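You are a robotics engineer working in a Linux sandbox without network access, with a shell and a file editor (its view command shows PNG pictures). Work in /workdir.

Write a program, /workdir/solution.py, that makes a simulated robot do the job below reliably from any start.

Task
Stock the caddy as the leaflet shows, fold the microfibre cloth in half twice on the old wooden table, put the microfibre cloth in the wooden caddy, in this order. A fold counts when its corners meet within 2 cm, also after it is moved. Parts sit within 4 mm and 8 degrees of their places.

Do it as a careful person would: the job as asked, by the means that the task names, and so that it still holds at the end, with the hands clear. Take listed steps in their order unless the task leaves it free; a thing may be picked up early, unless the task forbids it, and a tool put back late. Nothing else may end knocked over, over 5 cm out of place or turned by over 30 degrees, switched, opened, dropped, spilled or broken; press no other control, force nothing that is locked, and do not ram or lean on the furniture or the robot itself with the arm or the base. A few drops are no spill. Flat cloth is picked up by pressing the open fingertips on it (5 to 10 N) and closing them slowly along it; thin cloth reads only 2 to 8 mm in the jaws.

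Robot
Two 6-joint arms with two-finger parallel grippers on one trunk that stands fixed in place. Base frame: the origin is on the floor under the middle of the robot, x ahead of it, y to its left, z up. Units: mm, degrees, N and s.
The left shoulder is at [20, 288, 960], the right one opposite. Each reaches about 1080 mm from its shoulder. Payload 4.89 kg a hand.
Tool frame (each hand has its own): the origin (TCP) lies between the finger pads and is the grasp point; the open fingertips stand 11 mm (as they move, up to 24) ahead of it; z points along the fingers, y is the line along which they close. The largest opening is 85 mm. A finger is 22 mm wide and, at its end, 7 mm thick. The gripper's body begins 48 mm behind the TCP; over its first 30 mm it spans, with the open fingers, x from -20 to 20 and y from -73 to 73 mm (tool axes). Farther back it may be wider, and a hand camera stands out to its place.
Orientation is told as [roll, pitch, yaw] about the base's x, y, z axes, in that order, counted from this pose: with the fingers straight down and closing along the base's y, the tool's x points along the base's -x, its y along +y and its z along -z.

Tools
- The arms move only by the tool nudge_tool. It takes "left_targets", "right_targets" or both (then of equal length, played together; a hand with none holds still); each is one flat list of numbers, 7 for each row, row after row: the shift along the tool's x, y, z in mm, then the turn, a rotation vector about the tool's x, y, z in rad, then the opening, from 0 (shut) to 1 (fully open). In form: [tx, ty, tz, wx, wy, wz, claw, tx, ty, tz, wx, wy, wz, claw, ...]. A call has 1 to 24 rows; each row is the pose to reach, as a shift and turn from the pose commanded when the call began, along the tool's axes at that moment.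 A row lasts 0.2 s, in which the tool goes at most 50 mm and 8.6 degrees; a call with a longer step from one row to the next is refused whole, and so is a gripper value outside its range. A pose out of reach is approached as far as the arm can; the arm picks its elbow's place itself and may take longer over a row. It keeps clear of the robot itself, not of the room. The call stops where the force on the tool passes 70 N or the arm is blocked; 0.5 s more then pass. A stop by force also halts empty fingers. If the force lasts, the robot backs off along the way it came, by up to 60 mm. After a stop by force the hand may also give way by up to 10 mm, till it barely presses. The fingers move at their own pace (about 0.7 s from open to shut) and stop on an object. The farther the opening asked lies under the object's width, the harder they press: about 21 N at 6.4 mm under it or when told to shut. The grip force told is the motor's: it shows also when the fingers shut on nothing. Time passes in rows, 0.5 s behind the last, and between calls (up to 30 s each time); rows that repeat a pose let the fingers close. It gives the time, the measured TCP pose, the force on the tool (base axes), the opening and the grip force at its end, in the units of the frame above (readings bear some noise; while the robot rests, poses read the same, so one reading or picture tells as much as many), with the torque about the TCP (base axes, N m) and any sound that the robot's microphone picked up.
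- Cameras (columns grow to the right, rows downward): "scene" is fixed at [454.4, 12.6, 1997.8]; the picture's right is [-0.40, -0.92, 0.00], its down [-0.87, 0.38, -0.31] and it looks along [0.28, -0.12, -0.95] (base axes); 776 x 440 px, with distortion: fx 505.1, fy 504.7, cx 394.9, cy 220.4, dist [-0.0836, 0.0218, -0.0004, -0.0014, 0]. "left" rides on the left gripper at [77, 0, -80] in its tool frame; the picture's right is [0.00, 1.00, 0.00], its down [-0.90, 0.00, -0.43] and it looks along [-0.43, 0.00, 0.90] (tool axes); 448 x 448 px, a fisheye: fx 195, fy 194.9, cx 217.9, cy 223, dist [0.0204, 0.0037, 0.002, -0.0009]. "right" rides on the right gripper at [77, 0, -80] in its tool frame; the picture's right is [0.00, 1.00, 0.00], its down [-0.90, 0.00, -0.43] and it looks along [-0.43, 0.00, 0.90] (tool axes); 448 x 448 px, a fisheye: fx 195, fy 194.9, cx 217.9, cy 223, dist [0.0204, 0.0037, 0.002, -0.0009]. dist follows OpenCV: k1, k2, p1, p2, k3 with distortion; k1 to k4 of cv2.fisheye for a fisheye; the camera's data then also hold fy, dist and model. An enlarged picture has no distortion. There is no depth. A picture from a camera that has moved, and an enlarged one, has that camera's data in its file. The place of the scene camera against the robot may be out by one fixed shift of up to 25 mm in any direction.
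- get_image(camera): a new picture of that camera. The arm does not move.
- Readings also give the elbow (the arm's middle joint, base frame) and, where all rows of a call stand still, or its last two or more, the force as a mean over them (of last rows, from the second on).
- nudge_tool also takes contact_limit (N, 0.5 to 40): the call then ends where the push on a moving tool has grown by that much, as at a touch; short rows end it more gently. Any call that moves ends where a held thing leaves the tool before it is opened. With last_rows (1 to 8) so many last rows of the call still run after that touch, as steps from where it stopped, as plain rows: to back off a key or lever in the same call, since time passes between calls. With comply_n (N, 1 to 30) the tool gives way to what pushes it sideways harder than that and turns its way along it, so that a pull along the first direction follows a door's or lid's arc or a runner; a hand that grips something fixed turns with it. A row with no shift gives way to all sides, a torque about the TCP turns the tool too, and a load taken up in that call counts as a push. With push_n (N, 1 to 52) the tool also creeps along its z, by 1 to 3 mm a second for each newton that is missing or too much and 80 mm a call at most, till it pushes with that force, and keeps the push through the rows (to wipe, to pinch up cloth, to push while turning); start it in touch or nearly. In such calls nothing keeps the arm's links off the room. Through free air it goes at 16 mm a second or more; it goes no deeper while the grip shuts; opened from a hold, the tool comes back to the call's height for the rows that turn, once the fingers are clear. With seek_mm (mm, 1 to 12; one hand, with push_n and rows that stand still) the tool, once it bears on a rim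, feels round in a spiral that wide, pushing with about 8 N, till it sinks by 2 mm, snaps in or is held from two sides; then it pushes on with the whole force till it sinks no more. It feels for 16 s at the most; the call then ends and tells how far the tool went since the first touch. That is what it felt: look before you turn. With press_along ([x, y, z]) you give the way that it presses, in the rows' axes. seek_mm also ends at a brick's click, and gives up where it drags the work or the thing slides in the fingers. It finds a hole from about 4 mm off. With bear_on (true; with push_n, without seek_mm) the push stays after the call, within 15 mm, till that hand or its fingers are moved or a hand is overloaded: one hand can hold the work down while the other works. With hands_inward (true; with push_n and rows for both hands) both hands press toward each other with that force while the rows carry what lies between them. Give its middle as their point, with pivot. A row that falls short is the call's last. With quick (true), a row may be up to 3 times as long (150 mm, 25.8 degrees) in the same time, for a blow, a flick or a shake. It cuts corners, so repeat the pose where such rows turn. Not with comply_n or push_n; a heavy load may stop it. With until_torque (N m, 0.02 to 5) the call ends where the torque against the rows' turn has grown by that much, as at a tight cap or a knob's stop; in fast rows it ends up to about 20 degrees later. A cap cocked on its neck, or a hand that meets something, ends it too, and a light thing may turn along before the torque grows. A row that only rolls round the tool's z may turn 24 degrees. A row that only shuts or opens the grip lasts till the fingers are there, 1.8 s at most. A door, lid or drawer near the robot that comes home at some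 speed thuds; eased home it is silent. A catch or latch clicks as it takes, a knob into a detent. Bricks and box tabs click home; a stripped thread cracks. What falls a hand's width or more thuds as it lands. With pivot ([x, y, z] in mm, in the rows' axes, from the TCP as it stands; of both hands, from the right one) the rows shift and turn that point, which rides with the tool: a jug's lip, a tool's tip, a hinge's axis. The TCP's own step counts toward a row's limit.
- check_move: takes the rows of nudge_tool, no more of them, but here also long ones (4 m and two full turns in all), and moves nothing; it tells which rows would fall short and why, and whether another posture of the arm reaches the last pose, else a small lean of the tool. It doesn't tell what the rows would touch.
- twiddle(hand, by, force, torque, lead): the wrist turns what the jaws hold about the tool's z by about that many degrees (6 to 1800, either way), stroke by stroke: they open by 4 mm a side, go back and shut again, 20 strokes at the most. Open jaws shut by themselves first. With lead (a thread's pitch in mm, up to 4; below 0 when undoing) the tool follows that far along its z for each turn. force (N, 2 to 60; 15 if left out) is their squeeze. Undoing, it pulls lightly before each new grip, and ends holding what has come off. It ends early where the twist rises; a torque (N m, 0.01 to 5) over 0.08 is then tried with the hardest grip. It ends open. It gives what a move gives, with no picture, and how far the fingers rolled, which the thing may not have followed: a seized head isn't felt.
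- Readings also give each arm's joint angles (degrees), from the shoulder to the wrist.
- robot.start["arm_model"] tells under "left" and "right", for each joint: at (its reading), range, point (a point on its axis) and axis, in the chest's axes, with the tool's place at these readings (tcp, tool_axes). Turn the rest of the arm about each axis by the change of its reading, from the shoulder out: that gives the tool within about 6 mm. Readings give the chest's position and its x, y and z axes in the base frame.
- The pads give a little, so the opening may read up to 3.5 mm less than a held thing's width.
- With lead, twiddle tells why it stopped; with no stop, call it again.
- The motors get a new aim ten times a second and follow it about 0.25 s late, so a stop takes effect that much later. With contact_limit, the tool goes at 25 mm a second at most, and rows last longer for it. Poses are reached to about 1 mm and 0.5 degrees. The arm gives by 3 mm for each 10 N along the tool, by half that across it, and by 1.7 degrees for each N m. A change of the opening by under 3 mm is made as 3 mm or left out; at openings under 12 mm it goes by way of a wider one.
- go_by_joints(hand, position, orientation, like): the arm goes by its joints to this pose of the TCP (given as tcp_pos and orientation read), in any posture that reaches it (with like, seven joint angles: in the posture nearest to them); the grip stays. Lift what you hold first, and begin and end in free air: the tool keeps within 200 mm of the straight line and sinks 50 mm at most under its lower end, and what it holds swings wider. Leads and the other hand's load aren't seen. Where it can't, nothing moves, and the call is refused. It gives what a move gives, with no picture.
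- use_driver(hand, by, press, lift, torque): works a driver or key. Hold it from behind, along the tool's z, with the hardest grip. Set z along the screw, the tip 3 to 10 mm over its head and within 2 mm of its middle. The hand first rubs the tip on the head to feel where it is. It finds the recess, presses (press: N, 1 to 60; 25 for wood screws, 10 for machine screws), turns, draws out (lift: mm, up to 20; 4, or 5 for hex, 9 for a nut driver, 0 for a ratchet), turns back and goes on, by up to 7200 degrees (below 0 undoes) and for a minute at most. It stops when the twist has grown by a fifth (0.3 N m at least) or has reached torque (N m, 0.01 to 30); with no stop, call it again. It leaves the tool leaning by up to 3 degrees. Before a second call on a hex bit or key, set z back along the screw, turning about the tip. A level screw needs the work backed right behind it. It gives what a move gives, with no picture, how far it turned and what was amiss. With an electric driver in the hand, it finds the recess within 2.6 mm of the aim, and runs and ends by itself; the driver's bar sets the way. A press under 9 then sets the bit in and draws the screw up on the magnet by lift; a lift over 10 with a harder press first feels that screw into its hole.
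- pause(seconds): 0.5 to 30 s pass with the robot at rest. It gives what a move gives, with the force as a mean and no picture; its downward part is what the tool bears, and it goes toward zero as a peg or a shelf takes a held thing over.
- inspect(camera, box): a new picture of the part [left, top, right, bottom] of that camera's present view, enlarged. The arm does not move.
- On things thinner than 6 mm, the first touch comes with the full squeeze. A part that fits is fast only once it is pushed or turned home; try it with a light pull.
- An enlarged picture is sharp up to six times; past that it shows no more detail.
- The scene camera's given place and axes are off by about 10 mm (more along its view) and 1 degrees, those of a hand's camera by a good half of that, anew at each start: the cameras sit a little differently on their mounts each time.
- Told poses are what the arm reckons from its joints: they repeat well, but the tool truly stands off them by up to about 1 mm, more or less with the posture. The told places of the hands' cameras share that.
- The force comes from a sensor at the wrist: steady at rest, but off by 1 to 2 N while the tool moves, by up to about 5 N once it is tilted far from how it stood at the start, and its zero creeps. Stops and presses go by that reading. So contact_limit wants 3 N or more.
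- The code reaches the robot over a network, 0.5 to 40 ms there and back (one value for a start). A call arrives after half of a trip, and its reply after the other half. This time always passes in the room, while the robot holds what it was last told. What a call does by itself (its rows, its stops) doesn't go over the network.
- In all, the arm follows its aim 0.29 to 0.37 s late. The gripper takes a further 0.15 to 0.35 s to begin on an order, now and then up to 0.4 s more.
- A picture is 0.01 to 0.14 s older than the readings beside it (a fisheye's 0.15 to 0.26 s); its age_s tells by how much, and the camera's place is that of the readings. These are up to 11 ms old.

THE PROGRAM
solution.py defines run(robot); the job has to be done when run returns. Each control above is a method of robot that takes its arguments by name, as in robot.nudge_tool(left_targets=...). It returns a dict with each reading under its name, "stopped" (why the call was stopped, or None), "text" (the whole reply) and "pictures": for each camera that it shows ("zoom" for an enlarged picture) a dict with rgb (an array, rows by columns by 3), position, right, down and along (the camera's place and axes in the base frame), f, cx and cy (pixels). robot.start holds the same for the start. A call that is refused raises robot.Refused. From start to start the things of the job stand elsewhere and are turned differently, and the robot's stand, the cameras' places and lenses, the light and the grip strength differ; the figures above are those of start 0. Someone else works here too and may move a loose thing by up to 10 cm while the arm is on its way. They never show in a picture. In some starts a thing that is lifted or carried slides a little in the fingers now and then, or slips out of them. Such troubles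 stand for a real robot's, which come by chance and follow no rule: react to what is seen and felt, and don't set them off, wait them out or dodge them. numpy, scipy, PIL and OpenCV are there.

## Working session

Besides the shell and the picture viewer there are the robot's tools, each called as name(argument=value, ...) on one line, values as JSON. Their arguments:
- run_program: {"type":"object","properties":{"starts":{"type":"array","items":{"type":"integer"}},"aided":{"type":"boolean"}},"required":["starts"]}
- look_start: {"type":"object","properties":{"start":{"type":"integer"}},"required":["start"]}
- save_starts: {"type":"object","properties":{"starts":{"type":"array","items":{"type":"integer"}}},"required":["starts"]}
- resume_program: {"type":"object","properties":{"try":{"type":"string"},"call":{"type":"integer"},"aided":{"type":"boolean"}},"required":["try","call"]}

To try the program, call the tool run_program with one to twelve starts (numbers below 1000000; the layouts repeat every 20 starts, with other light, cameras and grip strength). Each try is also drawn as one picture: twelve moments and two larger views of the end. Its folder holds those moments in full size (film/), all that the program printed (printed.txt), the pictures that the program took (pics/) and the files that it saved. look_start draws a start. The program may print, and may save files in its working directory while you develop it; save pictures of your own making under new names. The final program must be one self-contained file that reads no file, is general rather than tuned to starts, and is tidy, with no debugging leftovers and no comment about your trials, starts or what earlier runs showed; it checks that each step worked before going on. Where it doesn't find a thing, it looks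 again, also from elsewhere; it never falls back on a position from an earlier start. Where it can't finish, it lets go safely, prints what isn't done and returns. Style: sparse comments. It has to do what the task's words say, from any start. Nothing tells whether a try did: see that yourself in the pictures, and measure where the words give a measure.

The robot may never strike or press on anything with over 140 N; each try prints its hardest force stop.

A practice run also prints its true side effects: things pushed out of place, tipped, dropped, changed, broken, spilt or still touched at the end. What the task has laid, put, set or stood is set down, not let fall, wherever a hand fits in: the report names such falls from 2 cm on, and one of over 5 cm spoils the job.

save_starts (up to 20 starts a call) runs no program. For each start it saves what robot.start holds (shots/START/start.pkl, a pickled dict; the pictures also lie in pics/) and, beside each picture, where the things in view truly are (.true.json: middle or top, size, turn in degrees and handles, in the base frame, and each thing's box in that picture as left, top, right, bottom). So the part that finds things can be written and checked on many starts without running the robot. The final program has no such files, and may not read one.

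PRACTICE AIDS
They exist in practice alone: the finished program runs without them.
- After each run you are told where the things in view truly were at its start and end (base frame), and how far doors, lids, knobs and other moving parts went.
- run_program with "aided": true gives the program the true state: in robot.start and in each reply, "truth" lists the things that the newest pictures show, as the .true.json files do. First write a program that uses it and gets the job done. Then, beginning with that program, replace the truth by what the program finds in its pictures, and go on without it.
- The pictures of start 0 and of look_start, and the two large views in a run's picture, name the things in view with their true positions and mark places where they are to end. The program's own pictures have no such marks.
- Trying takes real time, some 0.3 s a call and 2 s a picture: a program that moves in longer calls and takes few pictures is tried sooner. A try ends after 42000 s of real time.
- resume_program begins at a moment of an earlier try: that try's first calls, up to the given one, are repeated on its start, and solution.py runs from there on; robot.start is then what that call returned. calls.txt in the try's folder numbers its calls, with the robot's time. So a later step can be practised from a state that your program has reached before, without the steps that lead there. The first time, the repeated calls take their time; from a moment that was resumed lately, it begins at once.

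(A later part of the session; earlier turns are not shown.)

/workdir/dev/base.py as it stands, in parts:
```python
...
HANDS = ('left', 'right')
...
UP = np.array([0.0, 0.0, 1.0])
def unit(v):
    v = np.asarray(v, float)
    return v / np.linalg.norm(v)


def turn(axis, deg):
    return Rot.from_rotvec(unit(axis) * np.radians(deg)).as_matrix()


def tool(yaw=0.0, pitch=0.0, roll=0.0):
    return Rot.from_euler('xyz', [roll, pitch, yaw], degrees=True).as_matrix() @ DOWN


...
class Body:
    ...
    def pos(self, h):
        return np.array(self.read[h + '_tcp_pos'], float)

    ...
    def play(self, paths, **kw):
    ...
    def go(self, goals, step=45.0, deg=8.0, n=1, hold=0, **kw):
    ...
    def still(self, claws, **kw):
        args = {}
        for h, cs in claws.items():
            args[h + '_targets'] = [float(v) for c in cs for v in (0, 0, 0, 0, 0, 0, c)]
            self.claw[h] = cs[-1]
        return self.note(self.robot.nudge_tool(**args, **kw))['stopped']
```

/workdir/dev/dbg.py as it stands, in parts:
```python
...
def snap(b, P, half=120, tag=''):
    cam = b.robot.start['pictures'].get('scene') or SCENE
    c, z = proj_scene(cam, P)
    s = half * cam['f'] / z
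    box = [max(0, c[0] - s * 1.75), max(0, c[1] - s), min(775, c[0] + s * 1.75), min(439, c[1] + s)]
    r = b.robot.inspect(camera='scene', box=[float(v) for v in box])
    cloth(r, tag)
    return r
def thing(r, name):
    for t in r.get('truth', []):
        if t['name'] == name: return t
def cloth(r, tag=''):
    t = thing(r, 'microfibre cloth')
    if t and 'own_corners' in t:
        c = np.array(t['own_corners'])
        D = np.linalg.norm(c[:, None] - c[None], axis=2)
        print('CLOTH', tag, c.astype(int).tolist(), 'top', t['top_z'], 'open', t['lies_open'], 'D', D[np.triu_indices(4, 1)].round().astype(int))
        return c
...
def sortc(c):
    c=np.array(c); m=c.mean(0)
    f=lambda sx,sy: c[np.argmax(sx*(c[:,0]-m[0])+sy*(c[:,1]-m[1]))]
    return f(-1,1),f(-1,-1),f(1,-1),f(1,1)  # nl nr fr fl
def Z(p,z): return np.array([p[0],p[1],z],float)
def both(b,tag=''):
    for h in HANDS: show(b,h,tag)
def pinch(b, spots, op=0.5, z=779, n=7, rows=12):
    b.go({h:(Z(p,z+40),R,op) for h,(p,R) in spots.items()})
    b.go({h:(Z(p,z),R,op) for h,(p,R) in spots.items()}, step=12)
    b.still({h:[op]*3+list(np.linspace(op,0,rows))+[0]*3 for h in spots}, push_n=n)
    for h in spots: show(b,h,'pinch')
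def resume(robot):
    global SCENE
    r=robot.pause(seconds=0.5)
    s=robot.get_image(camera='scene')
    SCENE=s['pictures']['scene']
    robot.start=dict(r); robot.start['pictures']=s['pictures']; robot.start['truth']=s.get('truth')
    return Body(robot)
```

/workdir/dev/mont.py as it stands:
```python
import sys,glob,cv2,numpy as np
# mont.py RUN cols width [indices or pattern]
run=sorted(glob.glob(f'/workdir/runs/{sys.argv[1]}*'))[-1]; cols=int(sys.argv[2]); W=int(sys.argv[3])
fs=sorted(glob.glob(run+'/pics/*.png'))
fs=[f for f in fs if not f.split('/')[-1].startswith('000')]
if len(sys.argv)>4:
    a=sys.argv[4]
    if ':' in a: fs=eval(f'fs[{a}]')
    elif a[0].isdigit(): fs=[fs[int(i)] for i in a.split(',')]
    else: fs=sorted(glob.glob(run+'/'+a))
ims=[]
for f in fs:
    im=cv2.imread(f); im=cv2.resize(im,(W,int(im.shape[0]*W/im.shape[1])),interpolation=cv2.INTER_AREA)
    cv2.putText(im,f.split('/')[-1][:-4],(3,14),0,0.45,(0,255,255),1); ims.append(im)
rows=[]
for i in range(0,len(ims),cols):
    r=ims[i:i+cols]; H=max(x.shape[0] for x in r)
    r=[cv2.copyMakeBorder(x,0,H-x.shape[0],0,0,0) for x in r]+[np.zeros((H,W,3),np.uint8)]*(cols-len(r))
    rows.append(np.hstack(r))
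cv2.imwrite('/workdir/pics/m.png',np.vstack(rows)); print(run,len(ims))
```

View /workdir/pics/m.png

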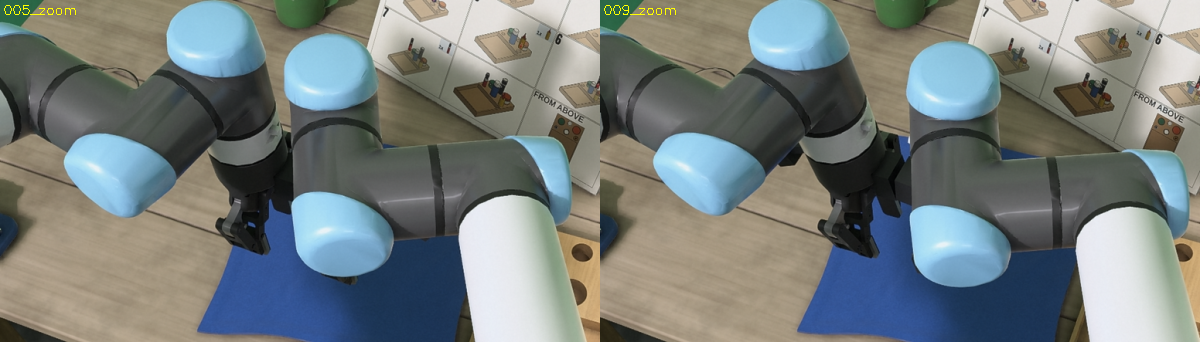

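```bash
cd /workdir
cat > dev/e5.py <<'EOF'

def run(robot):
    b = resume(robot)
    c=cloth(robot.start)
    c=c[np.argsort(c[:,0])]
    N=c[:2].mean(0); F=c[2:].mean(0); u=unit(Z(F-N,0)); v=np.cross(UP,u); yaw=np.degrees(np.arctan2(u[1],u[0]))
    M=(N+F)/2+v*76-u*7
    S={'left':(M+v*58,tool(yaw-90)),'right':(M-v*58,tool(yaw+90))}
    b.go({'left':(Z(M+v*120,950),tool(yaw-90),.6),'right':(Z(M-v*120,950),tool(yaw+90),.6)})
    pinch(b,S,op=0.6,z=783)
    snap(b,Z(M,800),120,'pinched')
    def seg(pts):
        b.play({h:[(Z(p+u*s,z),R,0) for s,z in pts] for h,(p,R) in S.items()})
    seg([(0,z) for z in np.linspace(795,935,10)])
    snap(b,Z(M,850),120,'up')
    both(b)
    seg([(s,935-max(0,s-20)*0.9) for s in np.linspace(10,100,8)])
    snap(b,Z(M+u*50,830),120,'lay1')
    seg([(s,max(792,935-max(0,s-20)*0.9)) for s in np.linspace(110,180,7)])
    snap(b,Z(M+u*110,800),120,'lay2')
    b.still({h:[0.1,0.2,0.3,0.4,0.4,0.4] for h in HANDS})
    snap(b,Z(M+u*110,800),120,'open')
    b.go({h:(b.pos(h)+[0,0,150],) for h in HANDS},step=25)
    snap(b,Z(M+u*110,760),100,'done')
EOF
cat dev/base.py dev/dbg.py dev/e5.py > solution.py
```

```text
(no output)
```

resume_program(try="004_start10", call=19, aided=true)

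```text
start 10: the program crashed; ended at 54 s after 12 calls; force stops 0; side effects: rag is still touched; picture: runs/008_start10/film.png
truly, at the start (base frame, mm): wooden caddy middle [647.0, -142.0, 765.0], turned -94.0 degrees; orange screw jar middle [500.0, -357.0, 780.0], turned 4.0 degrees; green grease tub middle [593.0, -309.0, 776.0], turned -87.0 degrees; blue cleaner can middle [942.0, -284.0, 806.0], turned -117.0 degrees; yellow oil bottle middle [750.0, -327.0, 801.0], turned -107.0 degrees; small black torch middle [821.0, -343.0, 809.0], turned 50.0 degrees; red round brush middle [695.0, -335.0, 803.0], turned -109.0 degrees; microfibre cloth middle [701.0, 159.0, 753.0], its own corners [[510.0, 299.0, 754.0], [561.0, -20.0, 753.0], [880.0, 24.0, 754.0], [831.0, 343.0, 753.0]], 100% lying open; old wooden table top [840.0, 200.0, 750.0], turned -90.0 degrees; wooden caddy top [593.0, -138.0, 756.0], turned -94.0 degrees
truly, at the end (base frame, mm): wooden caddy middle [647.0, -142.0, 765.0], turned -94.0 degrees; orange screw jar middle [500.0, -357.0, 780.0], turned 4.0 degrees; green grease tub middle [593.0, -309.0, 776.0], turned -87.0 degrees; blue cleaner can middle [942.0, -284.0, 806.0], turned -117.0 degrees; yellow oil bottle middle [750.0, -327.0, 801.0], turned -107.0 degrees; small black torch middle [821.0, -343.0, 809.0], turned 50.0 degrees; red round brush middle [695.0, -335.0, 803.0], turned -109.0 degrees; microfibre cloth middle [678.0, 291.0, 847.0], its own corners [[663.0, 219.0, 766.0], [656.0, 208.0, 781.0], [713.0, 213.0, 763.0], [704.0, 221.0, 764.0]], 12% lying open; old wooden table top [840.0, 200.0, 750.0], turned -90.0 degrees; wooden caddy top [593.0, -138.0, 756.0], turned -94.0 degrees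; tumbler middle [750.0, 550.0, 796.0], turned -90.0 degrees; oil can middle [1050.0, 450.0, 843.0], turned -70.0 degrees; leaflet middle [1043.0, 24.0, 883.0], turned -81.0 degrees; vice jaw middle [440.0, 680.0, 820.0], slid to 0.0 (shut 0.0, open 80.0)
truly, parts that move: vice jaw slides from 0 (shut) to 80 (open) mm: 0 at the start, 0 to 0 on the way, 0 at the end; vice screw bar turns from 0 (shut) to 200 (open) degrees: 0 at the start, 0 to 0 on the way, 0 at the end
CLOTH  [[524, 197, 753], [533, 189, 759], [850, 230, 760], [843, 235, 753]] top 769.0 open 0.53 D [ 13 328 321 320 313  11]
pinch      t=50.0 left p=[665.4 344.7 780.8] o=[0.3, 0.1, -82.8] F=[1.  0.1 7.7] w=8.8 g=27.8 stop=None
pinch      t=50.0 right p=[679.4 230.7 780. ] o=[-0.5, -0.3, 97.5] F=[0.7 1.2 6.9] w=8.4 g=27.3 stop=None
CLOTH pinched [[545, 199, 753], [554, 191, 759], [829, 227, 760], [822, 232, 753]] top 777.0 open 0.46 D [ 13 285 279 277 271  11]
CLOTH up [[649, 217, 766], [643, 206, 782], [691, 212, 760], [682, 220, 761]] top 926.0 open 0.11 D [20 43 34 53 46 12]
           t=52.7 left p=[663.3 345.6 932. ] o=[0.0, -0.3, -82.8] F=[ 0.  -1.5 -0.6] w=8.8 g=27.6 stop=None
           t=52.7 right p=[676.9 230.5 929.8] o=[0.1, 0.4, 97.0] F=[-0.3  2.5 -0.1] w=8.0 g=27.9 stop=None
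CLOTH lay1 [[668, 220, 765], [661, 209, 780], [715, 214, 764], [707, 221, 765]] top 928.0 open 0.12 D [20 47 39 57 50 11]
Traceback (most recent call last):
  File "solution.py", line 157, in run
    seg([(s,max(792,935-max(0,s-20)*0.9)) for s in np.linspace(110,180,7)])
    ~~~^^^^^^^^^^^^^^^^^^^^^^^^^^^^^^^^^^^^^^^^^^^^^^^^^^^^^^^^^^^^^^^^^^^^
  File "solution.py", line 151, in seg
    b.play({h:[(Z(p+u*s,z),R,0) for s,z in pts] for h,(p,R) in S.items()})
    ~~~~~~^^^^^^^^^^^^^^^^^^^^^^^^^^^^^^^^^^^^^^^^^^^^^^^^^^^^^^^^^^^^^^^^
  File "solution.py", line 63, in play
    r = self.note(self.robot.nudge_tool(**args, **kw))
                  ~~~~~~~~~~~~~~~~~~~~~^^^^^^^^^^^^^^
Refused: row 1 steps farther than a row can; nothing moved
```

```bash
cd /workdir; python3 dev/mont.py 008 3 450 -6:; tail -1 runs/008*/calls.txt
```

```text
/workdir/runs/008_start10 5
30 53.5 s inspect
```

View /workdir/pics/m.png

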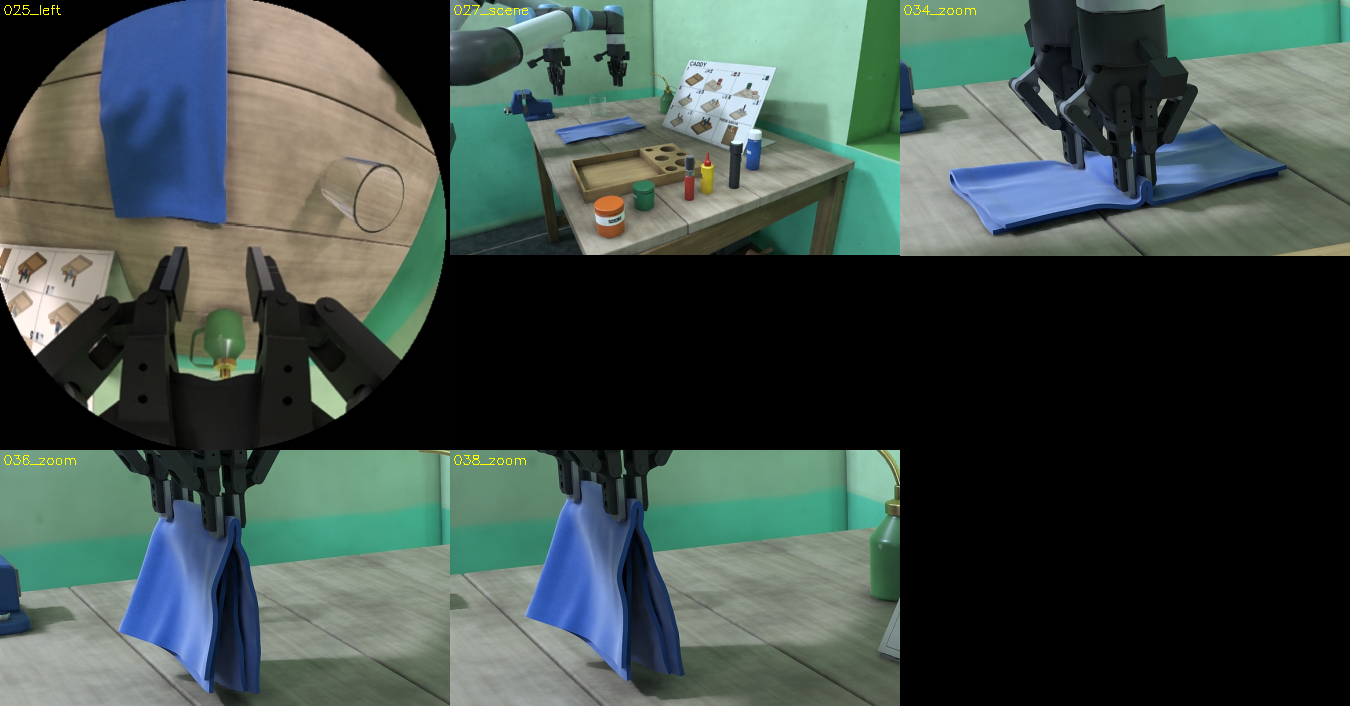

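```bash
cd /workdir; cat >> dev/dbg.py <<'EOF'
_note=Body.note
def _n(self, r):
    if r.get('stopped'): print('  STOP', r.get('clock'), r['stopped'][:300])
    for k in r:
        if 'sound' in k or 'heard' in k or 'short' in k: print('  ',k, r[k])
    return _note(self, r)
Body.note=_n
EOF
python3 - <<'EOF'
s=open('/workdir/dev/e5.py').read()
s=s.replace("""        b.play({h:[(Z(p+u*s,z),R,0) for s,z in pts] for h,(p,R) in S.items()})""","""        for k in range(4):
            if not b.play({h:[(Z(p+u*s,z),R,0) for s,z in pts] for h,(p,R) in S.items()}): break
            both(b)
            p=S['left'][0]
            i=int(np.argmin([np.linalg.norm(Z(p+u*s,z)-b.pos('left')) for s,z in pts]))
            pts=pts[min(i+1,len(pts)-1):]""").replace("v*58","v*61").replace("u*7","u*5")
open('/workdir/dev/e5.py','w').write(s)
EOF
cat dev/base.py dev/dbg.py dev/e5.py > solution.py
```

```text
(no output)
```

resume_program(try="004_start10", call=19, aided=true)

```text
start 10: the program crashed; ended at 52 s after 12 calls; force stops 0; side effects: rag is still touched; picture: runs/009_start10/film.png
truly, at the start (base frame, mm): wooden caddy middle [647.0, -142.0, 765.0], turned -94.0 degrees; orange screw jar middle [500.0, -357.0, 780.0], turned 4.0 degrees; green grease tub middle [593.0, -309.0, 776.0], turned -87.0 degrees; blue cleaner can middle [942.0, -284.0, 806.0], turned -117.0 degrees; yellow oil bottle middle [750.0, -327.0, 801.0], turned -107.0 degrees; small black torch middle [821.0, -343.0, 809.0], turned 50.0 degrees; red round brush middle [695.0, -335.0, 803.0], turned -109.0 degrees; microfibre cloth middle [701.0, 159.0, 753.0], its own corners [[510.0, 299.0, 754.0], [561.0, -20.0, 753.0], [880.0, 24.0, 754.0], [831.0, 343.0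, 753.0]], 100% lying open; old wooden table top [840.0, 200.0, 750.0], turned -90.0 degrees; wooden caddy top [593.0, -138.0, 756.0], turned -94.0 degrees
truly, at the end (base frame, mm): wooden caddy middle [647.0, -142.0, 765.0], turned -94.0 degrees; orange screw jar middle [500.0, -357.0, 780.0], turned 4.0 degrees; green grease tub middle [593.0, -309.0, 776.0], turned -87.0 degrees; blue cleaner can middle [942.0, -284.0, 806.0], turned -117.0 degrees; yellow oil bottle middle [750.0, -327.0, 801.0], turned -107.0 degrees; small black torch middle [821.0, -343.0, 809.0], turned 50.0 degrees; red round brush middle [695.0, -335.0, 803.0], turned -109.0 degrees; microfibre cloth middle [677.0, 291.0, 849.0], its own corners [[663.0, 218.0, 766.0], [655.0, 207.0, 783.0], [693.0, 212.0, 765.0], [685.0, 220.0, 765.0]], 9% lying open; old wooden table top [840.0, 200.0, 750.0], turned -90.0 degrees; wooden caddy top [593.0, -138.0, 756.0], turned -94.0 degrees; tumbler middle [750.0, 550.0, 796.0], turned -90.0 degrees; oil can middle [1050.0, 450.0, 843.0], turned -70.0 degrees; leaflet middle [1043.0, 24.0, 883.0], turned -81.0 degrees; vice jaw middle [440.0, 680.0, 820.0], slid to 0.0 (shut 0.0, open 80.0)
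truly, parts that move: vice jaw slides from 0 (shut) to 80 (open) mm: 0 at the start, 0 to 0 on the way, 0 at the end; vice screw bar turns from 0 (shut) to 200 (open) degrees: 0 at the start, 0 to 0 on the way, 0 at the end
CLOTH  [[524, 197, 753], [533, 189, 759], [850, 230, 760], [843, 235, 753]] top 769.0 open 0.53 D [ 13 328 321 320 313  11]
pinch      t=48.2 left p=[665.7 347.7 781. ] o=[0.4, -0.2, -82.8] F=[ 0.1 -1.2  6.6] w=8.8 g=27.6 stop=None
pinch      t=48.2 right p=[680.6 227.5 779.1] o=[-0.3, -0.1, 97.0] F=[0.  0.9 8. ] w=8.8 g=20.4 stop=None
CLOTH pinched [[546, 198, 753], [556, 190, 759], [828, 226, 760], [821, 231, 753]] top 776.0 open 0.46 D [ 14 283 277 274 268  11]
CLOTH up [[669, 217, 763], [662, 205, 780], [708, 212, 764], [699, 219, 764]] top 926.0 open 0.11 D [22 39 30 49 43 11]
           t=50.9 left p=[667.3 348.  931.7] o=[-0.1, 0.0, -82.8] F=[ 0.6 -2.8 -0.4] w=8.4 g=27.6 stop=None
           t=50.9 right p=[680.9 227.  929.8] o=[0.4, -0.1, 97.0] F=[-0.9  3.7 -0.4] w=8.8 g=20.1 stop=None
CLOTH lay1 [[665, 218, 766], [657, 207, 782], [696, 212, 765], [688, 220, 765]] top 929.0 open 0.1 D [21 32 23 43 38 11]
Traceback (most recent call last):
  File "solution.py", line 169, in run
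    seg([(s,max(792,935-max(0,s-20)*0.9)) for s in np.linspace(110,180,7)])
    ~~~^^^^^^^^^^^^^^^^^^^^^^^^^^^^^^^^^^^^^^^^^^^^^^^^^^^^^^^^^^^^^^^^^^^^
  File "solution.py", line 159, in seg
    if not b.play({h:[(Z(p+u*s,z),R,0) for s,z in pts] for h,(p,R) in S.items()}): break
           ~~~~~~^^^^^^^^^^^^^^^^^^^^^^^^^^^^^^^^^^^^^^^^^^^^^^^^^^^^^^^^^^^^^^^^
  File "solution.py", line 63, in play
    r = self.note(self.robot.nudge_tool(**args, **kw))
                  ~~~~~~~~~~~~~~~~~~~~~^^^^^^^^^^^^^^
Refused: row 1 steps farther than a row can; nothing moved
```

```bash
cd /workdir; python3 dev/mont.py 009 3 450 -6:; tail -1 runs/009*/calls.txt
```

```text
/workdir/runs/009_start10 5
30 51.8 s inspect
```

View /workdir/pics/m.png

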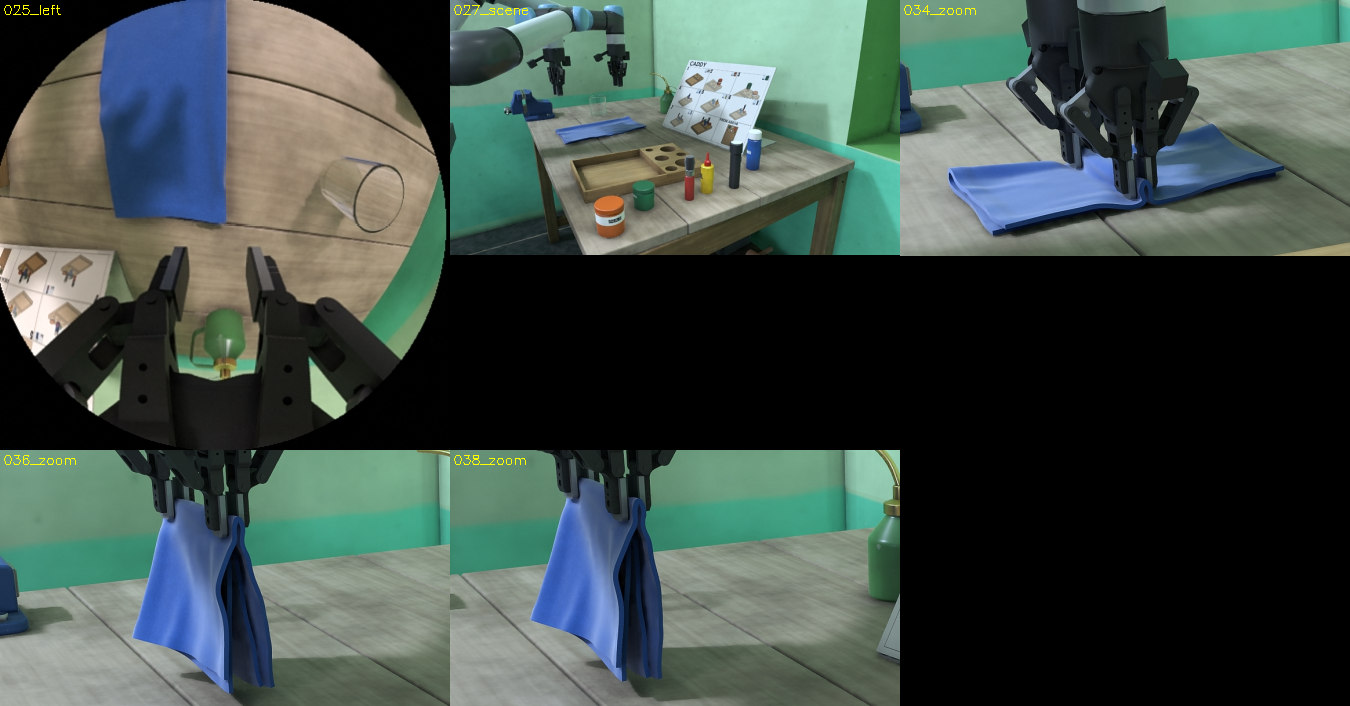

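```bash
cd /workdir; cat runs/009*/calls.txt | tail -12; cat > dev/e6.py <<'EOF'

def run(robot):
    print(robot.start['text'])
    b = resume(robot)
    b.go({h:(b.pos(h)+[30,4,0],) for h in HANDS},step=10)
    print(b.read['text'])
EOF
cat dev/base.py dev/dbg.py dev/e6.py > solution.py
```

```text
19 30.6 s get_image
20 31.6 s pause
21 31.6 s get_image
22 35.2 s nudge_tool
23 36.7 s nudge_tool
24 38.4 s nudge_tool
25 48.2 s nudge_tool
26 48.2 s inspect
27 50.9 s nudge_tool
28 50.9 s inspect
29 51.8 s nudge_tool
30 51.8 s inspect
```

resume_program(try="009_start10", call=29, aided=true)

```text
start 10: the program ran to its end; ended at 54 s after 3 calls; force stops 0; side effects: rag is still touched; picture: runs/010_start10/film.png
truly, at the start (base frame, mm): wooden caddy middle [647.0, -142.0, 765.0], turned -94.0 degrees; orange screw jar middle [500.0, -357.0, 780.0], turned 4.0 degrees; green grease tub middle [593.0, -309.0, 776.0], turned -87.0 degrees; blue cleaner can middle [942.0, -284.0, 806.0], turned -117.0 degrees; yellow oil bottle middle [750.0, -327.0, 801.0], turned -107.0 degrees; small black torch middle [821.0, -343.0, 809.0], turned 50.0 degrees; red round brush middle [695.0, -335.0, 803.0], turned -109.0 degrees; microfibre cloth middle [701.0, 159.0, 753.0], its own corners [[510.0, 299.0, 754.0], [561.0, -20.0, 753.0], [880.0, 24.0, 754.0], [831.0, 343.0, 753.0]], 100% lying open; old wooden table top [840.0, 200.0, 750.0], turned -90.0 degrees; wooden caddy top [593.0, -138.0, 756.0], turned -94.0 degrees
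truly, at the end (base frame, mm): wooden caddy middle [647.0, -142.0, 765.0], turned -94.0 degrees; orange screw jar middle [500.0, -357.0, 780.0], turned 4.0 degrees; green grease tub middle [593.0, -309.0, 776.0], turned -87.0 degrees; blue cleaner can middle [942.0, -284.0, 806.0], turned -117.0 degrees; yellow oil bottle middle [750.0, -327.0, 801.0], turned -107.0 degrees; small black torch middle [821.0, -343.0, 809.0], turned 50.0 degrees; red round brush middle [695.0, -335.0, 803.0], turned -109.0 degrees; microfibre cloth middle [682.0, 289.0, 846.0], its own corners [[667.0, 216.0, 764.0], [657.0, 204.0, 781.0], [690.0, 208.0, 763.0], [679.0, 218.0, 763.0]], 9% lying open; old wooden table top [840.0, 200.0, 750.0], turned -90.0 degrees; wooden caddy top [593.0, -138.0, 756.0], turned -94.0 degrees; tumbler middle [750.0, 550.0, 796.0], turned -90.0 degrees; oil can middle [1050.0, 450.0, 843.0], turned -70.0 degrees; leaflet middle [1043.0, 24.0, 883.0], turned -81.0 degrees; vice jaw middle [440.0, 680.0, 820.0], slid to 0.0 (shut 0.0, open 80.0)
truly, parts that move: vice jaw slides from 0 (shut) to 80 (open) mm: 0 at the start, 0 to 0 on the way, 0 at the end; vice screw bar turns from 0 (shut) to 200 (open) degrees: 0 at the start, 0 to 0 on the way, 0 at the end
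clock: 51.8
left_tcp_pos: [674.5, 348.8, 935.1]
left_orientation: [-0.2, 0.0, -82.9]
left_contact_force: [-0.6, -4.2, 0.0]
left_ft_torque: [-0.13, -0.14, 0.01]
left_gripper_width: 8.4
left_finger_force: 27.0
left_joint angles: [-5.9, 21.5, 0.0, 95.5, 116.8, 90.0, -88.8]
left_elbow: [215.0, 428.9, 1356.0]
right_tcp_pos: [682.5, 226.7, 931.8]
right_orientation: [0.3, -0.2, 97.0]
right_contact_force: [-0.1, 4.6, -0.1]
right_ft_torque: [0.01, 0.07, 0.0]
right_gripper_width: 8.8
right_finger_force: 19.9
right_joint angles: [37.4, 74.1, 0.0, 1.5, 75.4, 89.7, -59.6]
right_elbow: [379.9, -165.8, 1077.0]
right hand out of reach, approached as far as the arm can: row 1 (row 1: joint 3 at its end (1 is at the shoulder); short by 9.0 mm and 0.0 degrees)
left joints allow a turn about the tool's z of: [80.0, -260.0]
right joints allow a turn about the tool's z of: [230.0, -110.0]
chest position: [-0.1, 0.0, 960.1]
chest axes: [[1.0, 0.0, 0.0], [0.0, 1.0, 0.0], [0.0, 0.0, 1.0]]
clock: 54.4
left_tcp_pos: [683.3, 350.9, 935.1]
left_orientation: [-0.1, -0.2, -83.3]
left_contact_force: [-0.2, -0.7, 0.4]
left_ft_torque: [0.0, -0.03, 0.0]
left_gripper_width: 10.4
left_finger_force: 10.1
left_joint angles: [-6.1, 22.4, 0.0, 94.1, 116.4, 89.8, -89.4]
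left_elbow: [222.1, 430.0, 1353.0]
right_tcp_pos: [684.9, 225.9, 931.0]
right_orientation: [0.0, 0.0, 97.0]
right_contact_force: [-0.4, 0.8, 0.0]
right_ft_torque: [-0.07, -0.06, 0.0]
right_gripper_width: 9.6
right_finger_force: 9.6
right_joint angles: [37.4, 74.3, 0.0, 1.2, 75.5, 90.0, -59.6]
right_elbow: [381.1, -166.0, 1074.9]
right hand out of reach, approached as far as the arm can: row 1 (row 1: joint 3 at its end (1 is at the shoulder); short by 6.0 mm and 0.0 degrees)
left joints allow a turn about the tool's z of: [80.0, -260.0]
right joints allow a turn about the tool's z of: [230.0, -110.0]
chest position: [-0.1, 0.0, 960.1]
chest axes: [[1.0, 0.0, 0.0], [0.0, 1.0, 0.0], [0.0, 0.0, 1.0]]
```

```bash
cd /workdir
python3 - <<'EOF'
s=open('/workdir/dev/dbg.py').read()
s=s.replace("'short' in k:","'short' in k or 'reach' in k:")
open('/workdir/dev/dbg.py','w').write(s)
EOF
cat > dev/cl.py <<'EOF'

def carry(b, grips, path, step=15):
    """grips: hand -> (offset, R) in the frame (x,y,z,yaw) that follows path."""
    pts=[]
    for a,c in zip(path[:-1],path[1:]):
        a=np.array(a,float); c=np.array(c,float)
        n=max(1,int(np.ceil(max(np.linalg.norm((c-a)[:3])/step,abs(c[3]-a[3])/4))))
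        pts+=[a+(c-a)*t for t in np.arange(1,n+1)/n]
    b.play({h:[(q[:3]+turn(UP,q[3])@o, turn(UP,q[3])@R, 0) for q in pts] for h,(o,R) in grips.items()})
def spots(grips,M,yaw): return {h:(M+turn(UP,yaw)@o, turn(UP,yaw)@R) for h,(o,R) in grips.items()}
def held(b,grips,M,yaw):
    z=np.mean([b.pos(h)[2] for h in grips]); return (M[0],M[1],z,yaw)
def truth(b):
    r=b.robot.get_image(camera='left'); return cloth(r)
def fold1(b,edge,y0,d1=3.5):
    nl,nr,fr,fl = sortc(thing(b.robot.start, 'microfibre cloth')['own_corners'])
    N=(nl+nr)/2; F=(fl+fr)/2; u=unit(Z(F-N,0)); v=np.cross(UP,u); yaw=np.degrees(np.arctan2(u[1],u[0]))
    M=Z((N+F)/2-v*d1,0)
    G={'left':(np.array([125.,0,0]),tool()),'right':(np.array([-125.,0,0]),tool())}
    S=spots(G,M,yaw)
    b.go({'left':(Z(S['left'][0],1000),S['left'][1],.5)})
    b.go({'right':(Z(S['right'][0],1000),S['right'][1],.5)})
    pinch(b,S)
    X=edge+180
    a=held(b,G,M,yaw)
    carry(b,G,[a,((M[0]+X)/2,(M[1]+y0)/2,925,yaw/2),(X,y0-20,925,0)])
    snap(b,(X,y0,850),150,'up')
    carry(b,G,[(X,y0-20,925,0),(X,y0,915,0),(X,y0+150,782,0),(X,y0+160,782,0)])
    b.still({h:[0.1,0.2,0.3,0.4,0.4,0.4] for h in HANDS})
    b.go({h:(b.pos(h)+[0,0,150],) for h in HANDS},step=30)
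    return cloth(snap(b,(X,y0+80,760),130,'fold1'))
def fold2(b,c,edge,d2=8):
    c=c[np.argsort(c[:,0])]
    N=c[:2].mean(0); F=c[2:].mean(0); u=unit(Z(F-N,0)); v=np.cross(UP,u); yaw=np.degrees(np.arctan2(u[1],u[0]))
    M=Z((N+F)/2+v*77-u*d2,0)
    G={'left':(np.array([0,60.,0]),tool(-90)),'right':(np.array([0,-60.,0]),tool(90))}
    b.go({'right':(Z(M-v*200-u*100,960),tool(yaw+90),.6)})
    b.go({'left':(Z(M+v*100,950),tool(yaw-90),.6),'right':(Z(M-v*100,950),tool(yaw+90),.6)})
    pinch(b,spots(G,M,yaw),op=0.6,z=783)
    X=edge+45; Y=M[1]
    carry(b,G,[held(b,G,M,yaw),(M[0]-20,Y,930,yaw),(X-20,Y,930,0)])
    snap(b,(X,Y,850),120,'up')
    carry(b,G,[(X-20,Y,930,0),(X,Y,920,0),(X+145,Y,792,0),(X+155,Y,792,0)])
    snap(b,(X+80,Y,780),90,'laid')
    b.still({h:[0.1,0.2,0.3,0.4,0.4,0.4] for h in HANDS})
    b.go({h:(b.pos(h)+[0,0,120],) for h in HANDS},step=30)
    return cloth(snap(b,(X+80,Y,760),90,'fold2'))
def stow(b,c,cad,inset=45,op=0.75):
    C=c.mean(0); yaw=0
    M=Z(C+[inset,77,0],0)
    G={'left':(np.array([0,60.,0]),tool(-90)),'right':(np.array([0,-60.,0]),tool(90))}
    pinch(b,spots(G,M,yaw),op=op,z=792)
    snap(b,Z(M,780),90,'pinched')
    cy=cad['yaw']+90; K=Z(cad['top'],0); u=turn(UP,cy)[:,0]
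    def at(s,z): return (*(K+u*s)[:2],z,cy)
    carry(b,G,[held(b,G,M,yaw),(M[0]+40,M[1],930,yaw)])
    snap(b,Z(M,850),120,'up')
    carry(b,G,[(M[0]+40,M[1],930,yaw),at(65,930)],step=25)
    carry(b,G,[at(65,930),at(65,895),at(-40,805),at(-45,803)])
    snap(b,Z(K,780),110,'laid')
    b.still({h:[0.1,0.2,0.3,0.4,0.5,0.6,0.7,.7,.7] for h in HANDS})
    b.go({h:(b.pos(h)+[0,0,120],) for h in HANDS},step=30)
    return cloth(snap(b,Z(K,770),110,'stowed'))
def facts(robot):
    T=robot.start['truth']
    cad=[t for t in T if t['name']=='wooden caddy' and 'top' in t][0]
    edge=[t for t in T if t['name']=='old wooden table'][0]['top'][0]-370
    return cad,edge,max(100,cad['top'][1]+103+70)
EOF
cat > dev/e7.py <<'EOF'

def run(robot):
    b = Body(robot); t0=time.time()
    cad,edge,y0=facts(robot)
    c=fold1(b,edge,y0); print('real',time.time()-t0)
    c=fold2(b,c,edge); print('real',time.time()-t0)
    c=stow(b,c,cad); print('real',time.time()-t0)
EOF
sed -i "s/    cloth(r, tag)$/    cloth(r, tag); r['quiet']=1/; s/        print('CLOTH'/        if 'quiet' not in r: print('CLOTH'/; s/D = np.linalg.norm(c\[:, None\] - c\[None\], axis=2)/D = np.linalg.norm((c[:, None] - c[None])[..., :2], axis=2)/" dev/dbg.py
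cat dev/base.py dev/dbg.py dev/cl.py dev/e7.py > solution.py
```

```text
(no output)
```

run_program(starts=[10,7], aided=true)

```text
start 10: the program ran to its end; ended at 89 s after 35 calls; force stops 0; side effects: none; picture: runs/011_start10/film.png
truly, at the start (base frame, mm): wooden caddy middle [647.0, -142.0, 765.0], turned -94.0 degrees; orange screw jar middle [500.0, -357.0, 780.0], turned 4.0 degrees; green grease tub middle [593.0, -309.0, 776.0], turned -87.0 degrees; blue cleaner can middle [942.0, -284.0, 806.0], turned -117.0 degrees; yellow oil bottle middle [750.0, -327.0, 801.0], turned -107.0 degrees; small black torch middle [821.0, -343.0, 809.0], turned 50.0 degrees; red round brush middle [695.0, -335.0, 803.0], turned -109.0 degrees; microfibre cloth middle [701.0, 159.0, 753.0], its own corners [[510.0, 299.0, 754.0], [561.0, -20.0, 753.0], [880.0, 24.0, 754.0], [831.0, 343.0, 753.0]], 100% lying open; old wooden table top [840.0, 200.0, 750.0], turned -90.0 degrees; wooden caddy top [593.0, -138.0, 756.0], turned -94.0 degrees
truly, at the end (base frame, mm): wooden caddy middle [647.0, -142.0, 765.0], turned -94.0 degrees; orange screw jar middle [500.0, -357.0, 780.0], turned 4.0 degrees; green grease tub middle [593.0, -309.0, 776.0], turned -87.0 degrees; blue cleaner can middle [942.0, -284.0, 806.0], turned -117.0 degrees; yellow oil bottle middle [750.0, -327.0, 801.0], turned -107.0 degrees; small black torch middle [821.0, -343.0, 809.0], turned 50.0 degrees; red round brush middle [695.0, -335.0, 803.0], turned -109.0 degrees; microfibre cloth middle [571.0, -134.0, 773.0], its own corners [[492.0, -202.0, 759.0], [499.0, -208.0, 768.0], [543.0, -212.0, 763.0], [547.0, -207.0, 759.0]], 23% lying open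; old wooden table top [840.0, 200.0, 750.0], turned -90.0 degrees; wooden caddy top [593.0, -138.0, 756.0], turned -94.0 degrees
truly, parts that move: vice jaw slides from 0 (shut) to 80 (open) mm: 0 at the start, 0 to 0 on the way, 0 at the end
pinch      t=19.2 left p=[820.4 174.7 777.7] o=[-0.2, -0.1, 8.2] F=[-0.3  2.1  7.3] w=6.4 g=12.9 stop=None
pinch      t=19.2 right p=[572.9 141.9 776.5] o=[0.1, -0.3, 7.8] F=[-1.3 -0.9  7.9] w=4.8 g=27.6 stop=None
CLOTH up [[483, 93, 755], [492, 80, 758], [814, 73, 757], [804, 101, 753]] top 915.0 open 0.08 D [ 16 332 321 322 313  30]
CLOTH fold1 [[484, 117, 753], [493, 115, 759], [812, 108, 759], [804, 110, 753]] top 774.0 open 0.52 D [  9 328 320 319 311   8]
real 132.41819071769714
pinch      t=52.1 left p=[644.2 248.9 781.1] o=[0.4, 0.0, -91.3] F=[ 1.3 -0.8  8.3] w=8.8 g=28.2 stop=None
pinch      t=52.1 right p=[640.7 130.2 780.5] o=[-0.2, -0.3, 88.9] F=[0.5 1.5 7.6] w=8.4 g=27.8 stop=None
CLOTH up [[475, 121, 760], [472, 116, 776], [505, 116, 754], [499, 117, 757]] top 923.0 open 0.11 D [ 6 30 24 33 27  6]
CLOTH laid [[531, 115, 758], [541, 111, 768], [555, 109, 753], [535, 115, 753]] top 788.0 open 0.24 D [11 25  4 14  7 21]
CLOTH fold2 [[524, 116, 758], [534, 112, 768], [548, 110, 753], [528, 116, 753]] top 782.0 open 0.27 D [11 25  4 14  7 21]
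real 308.05167841911316
pinch      t=73.6 left p=[579.1 249.9 787.2] o=[0.1, -0.1, -90.0] F=[-0.4 -3.4  7.1] w=17.2 g=27.3 stop=None
pinch      t=73.6 right p=[579.2 131.7 786.2] o=[-0.4, -0.2, 89.7] F=[0.  4.4 7.6] w=17.6 g=25.5 stop=None
CLOTH pinched [[551, 116, 758], [560, 113, 762], [577, 111, 752], [556, 117, 752]] top 789.0 open 0.2 D [ 9 26  5 17  6 22]
CLOTH up [[600, 114, 878], [601, 112, 893], [619, 111, 890], [607, 116, 874]] top 929.0 open 0.11 D [ 2 19  7 18  7 13]
CLOTH laid [[522, -208, 759], [526, -211, 771], [544, -213, 767], [547, -208, 759]] top 806.0 open 0.18 D [ 5 23 25 18 21  6]
CLOTH stowed [[492, -202, 759], [499, -208, 768], [543, -212, 763], [547, -207, 759]] top 802.0 open 0.23 D [ 9 52 55 44 48  6]
real 505.0399124622345

start 7: the program ran to its end; ended at 80 s after 35 calls; force stops 0; side effects: none; picture: runs/011_start7/film.png
truly, at the start (base frame, mm): wooden caddy middle [748.0, -131.0, 765.0], turned -89.0 degrees; orange screw jar middle [688.0, -296.0, 780.0], turned 10.0 degrees; green grease tub middle [828.0, -351.0, 776.0], turned 2.0 degrees; blue cleaner can middle [762.0, -304.0, 806.0], turned -98.0 degrees; yellow oil bottle middle [910.0, -368.0, 801.0], turned -10.0 degrees; small black torch middle [855.0, -276.0, 809.0], turned -133.0 degrees; red round brush middle [769.0, -367.0, 803.0], turned -93.0 degrees; microfibre cloth middle [753.0, 187.0, 753.0], its own corners [[569.0, 336.0, 754.0], [604.0, 15.0, 753.0], [926.0, 43.0, 754.0], [891.0, 365.0, 753.0]], 100% lying open; old wooden table top [940.0, 200.0, 750.0], turned -90.0 degrees; wooden caddy top [694.0, -132.0, 756.0], turned -89.0 degrees
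truly, at the end (base frame, mm): wooden caddy middle [748.0, -131.0, 765.0], turned -89.0 degrees; orange screw jar middle [688.0, -296.0, 780.0], turned 10.0 degrees; green grease tub middle [828.0, -351.0, 776.0], turned 2.0 degrees; blue cleaner can middle [762.0, -304.0, 806.0], turned -98.0 degrees; yellow oil bottle middle [910.0, -368.0, 801.0], turned -10.0 degrees; small black torch middle [855.0, -276.0, 809.0], turned -133.0 degrees; red round brush middle [769.0, -367.0, 803.0], turned -93.0 degrees; microfibre cloth middle [669.0, -133.0, 772.0], its own corners [[598.0, -203.0, 769.0], [606.0, -214.0, 775.0], [602.0, -207.0, 759.0], [598.0, -204.0, 763.0]], 25% lying open; old wooden table top [940.0, 200.0, 750.0], turned -90.0 degrees; wooden caddy top [694.0, -132.0, 756.0], turned -89.0 degrees; leaflet middle [1087.0, -85.0, 883.0], turned -97.0 degrees
truly, parts that move: vice jaw slides from 0 (shut) to 80 (open) mm: 0 at the start, 0 to 0 on the way, 0 at the end; vice screw bar turns from 0 (shut) to 200 (open) degrees: 0 at the start, 0 to 0 on the way, 0 at the end
pinch      t=15.4 left p=[872.7 197.1 777.3] o=[0.2, -0.2, 4.7] F=[-1.3  0.4  7.1] w=4.4 g=33.7 stop=None
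pinch      t=15.4 right p=[624.  175.6 776.8] o=[-0.4, -0.2, 5.3] F=[1.1 1.2 7.2] w=4.8 g=24.4 stop=None
CLOTH up [[583, 89, 754], [594, 76, 757], [914, 58, 764], [905, 97, 752]] top 915.0 open 0.09 D [ 17 332 322 321 312  40]
CLOTH fold1 [[584, 115, 753], [593, 111, 759], [912, 106, 759], [903, 109, 753]] top 775.0 open 0.52 D [ 10 328 319 319 310   9]
real 92.66753935813904
pinch      t=43.1 left p=[743.7 246.6 780.5] o=[0.2, -0.3, -90.7] F=[-0.1 -1.6  8.4] w=9.1 g=25.5 stop=None
pinch      t=43.1 right p=[741.5 129.1 780.7] o=[-0.1, -0.1, 88.8] F=[0.2 3.2 7.3] w=8.7 g=25.0 stop=None
CLOTH up [[569, 119, 761], [566, 111, 779], [607, 112, 753], [600, 115, 755]] top 922.0 open 0.11 D [ 9 39 31 41 34  8]
CLOTH laid [[629, 119, 764], [642, 108, 771], [635, 115, 753], [632, 118, 758]] top 787.0 open 0.25 D [17  7  3 10 14  4]
CLOTH fold2 [[625, 119, 764], [638, 109, 771], [631, 115, 753], [628, 119, 758]] top 783.0 open 0.27 D [16  7  3  9 14  5]
real 223.51448965072632
pinch      t=65.0 left p=[676.3 251.4 785.2] o=[0.5, -0.4, -90.3] F=[ 1.3 -2.4  7.4] w=16.0 g=32.6 stop=None
pinch      t=65.0 right p=[676.8 134.1 786.5] o=[0.0, -0.3, 90.0] F=[-0.4  2.4  7.4] w=16.7 g=28.4 stop=None
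CLOTH pinched [[651, 120, 761], [661, 111, 760], [656, 117, 752], [653, 120, 755]] top 790.0 open 0.2 D [13  6  2  8 12  4]
CLOTH up [[694, 120, 883], [701, 110, 895], [705, 116, 874], [700, 120, 877]] top 930.0 open 0.11 D [12 12  6  7 10  6]
CLOTH laid [[627, -206, 768], [636, -217, 773], [633, -209, 759], [629, -206, 762]] top 808.0 open 0.19 D [14  7  2  9 13  5]
CLOTH stowed [[598, -203, 769], [606, -214, 775], [602, -207, 759], [598, -204, 763]] top 803.0 open 0.25 D [14  6  1  8 13  5]
real 390.8249731063843
```

```bash
cd /workdir; ls runs; python3 dev/mont.py 011 3 450
```

```text
002_start18
003_start7
004_start10
005_start10
006_start10
007_start14
008_start10
009_start10
010_start10
011_start10
011_start7
/workdir/runs/011_start7 9
```

View /workdir/pics/m.png

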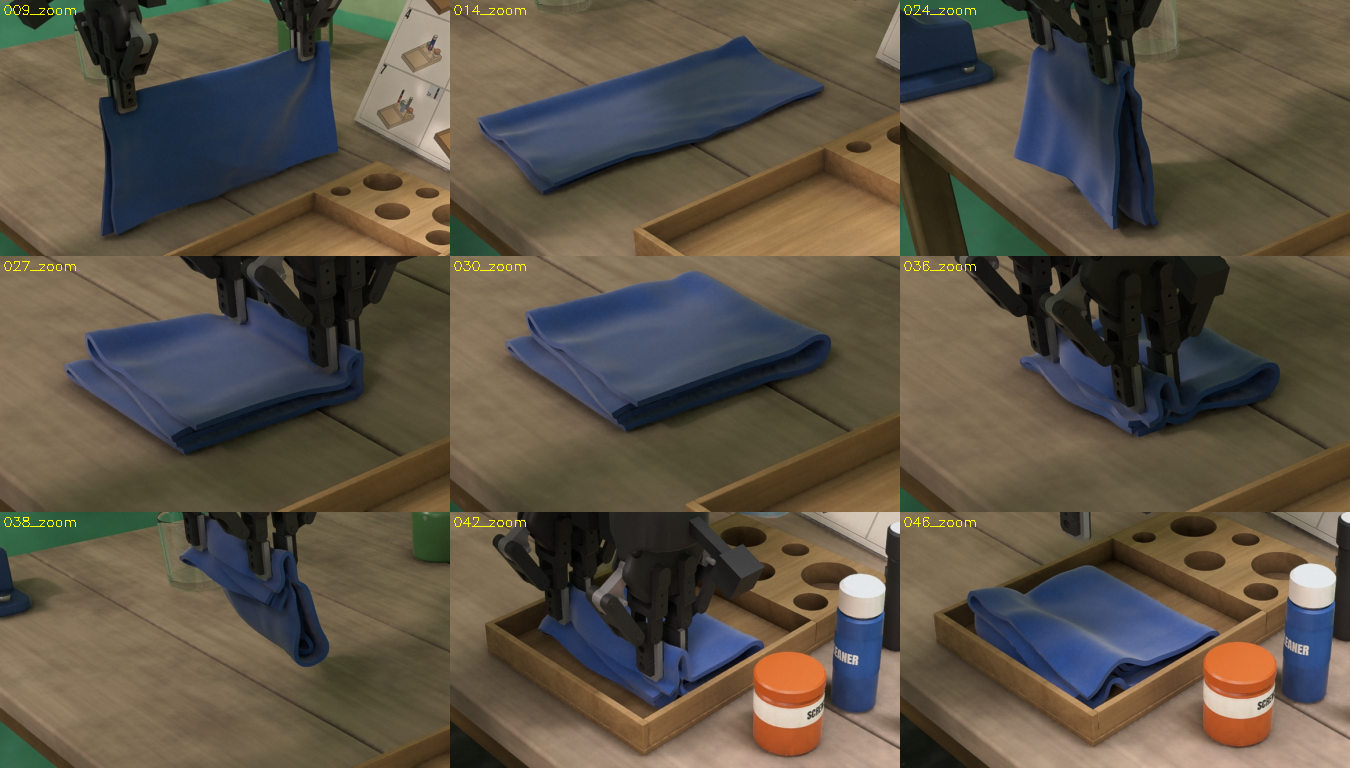

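```bash
cd /workdir
python3 dev/mont.py 011_start10 3 450 2,3,4,5,7,8
```

```text
/workdir/runs/011_start10 6
```

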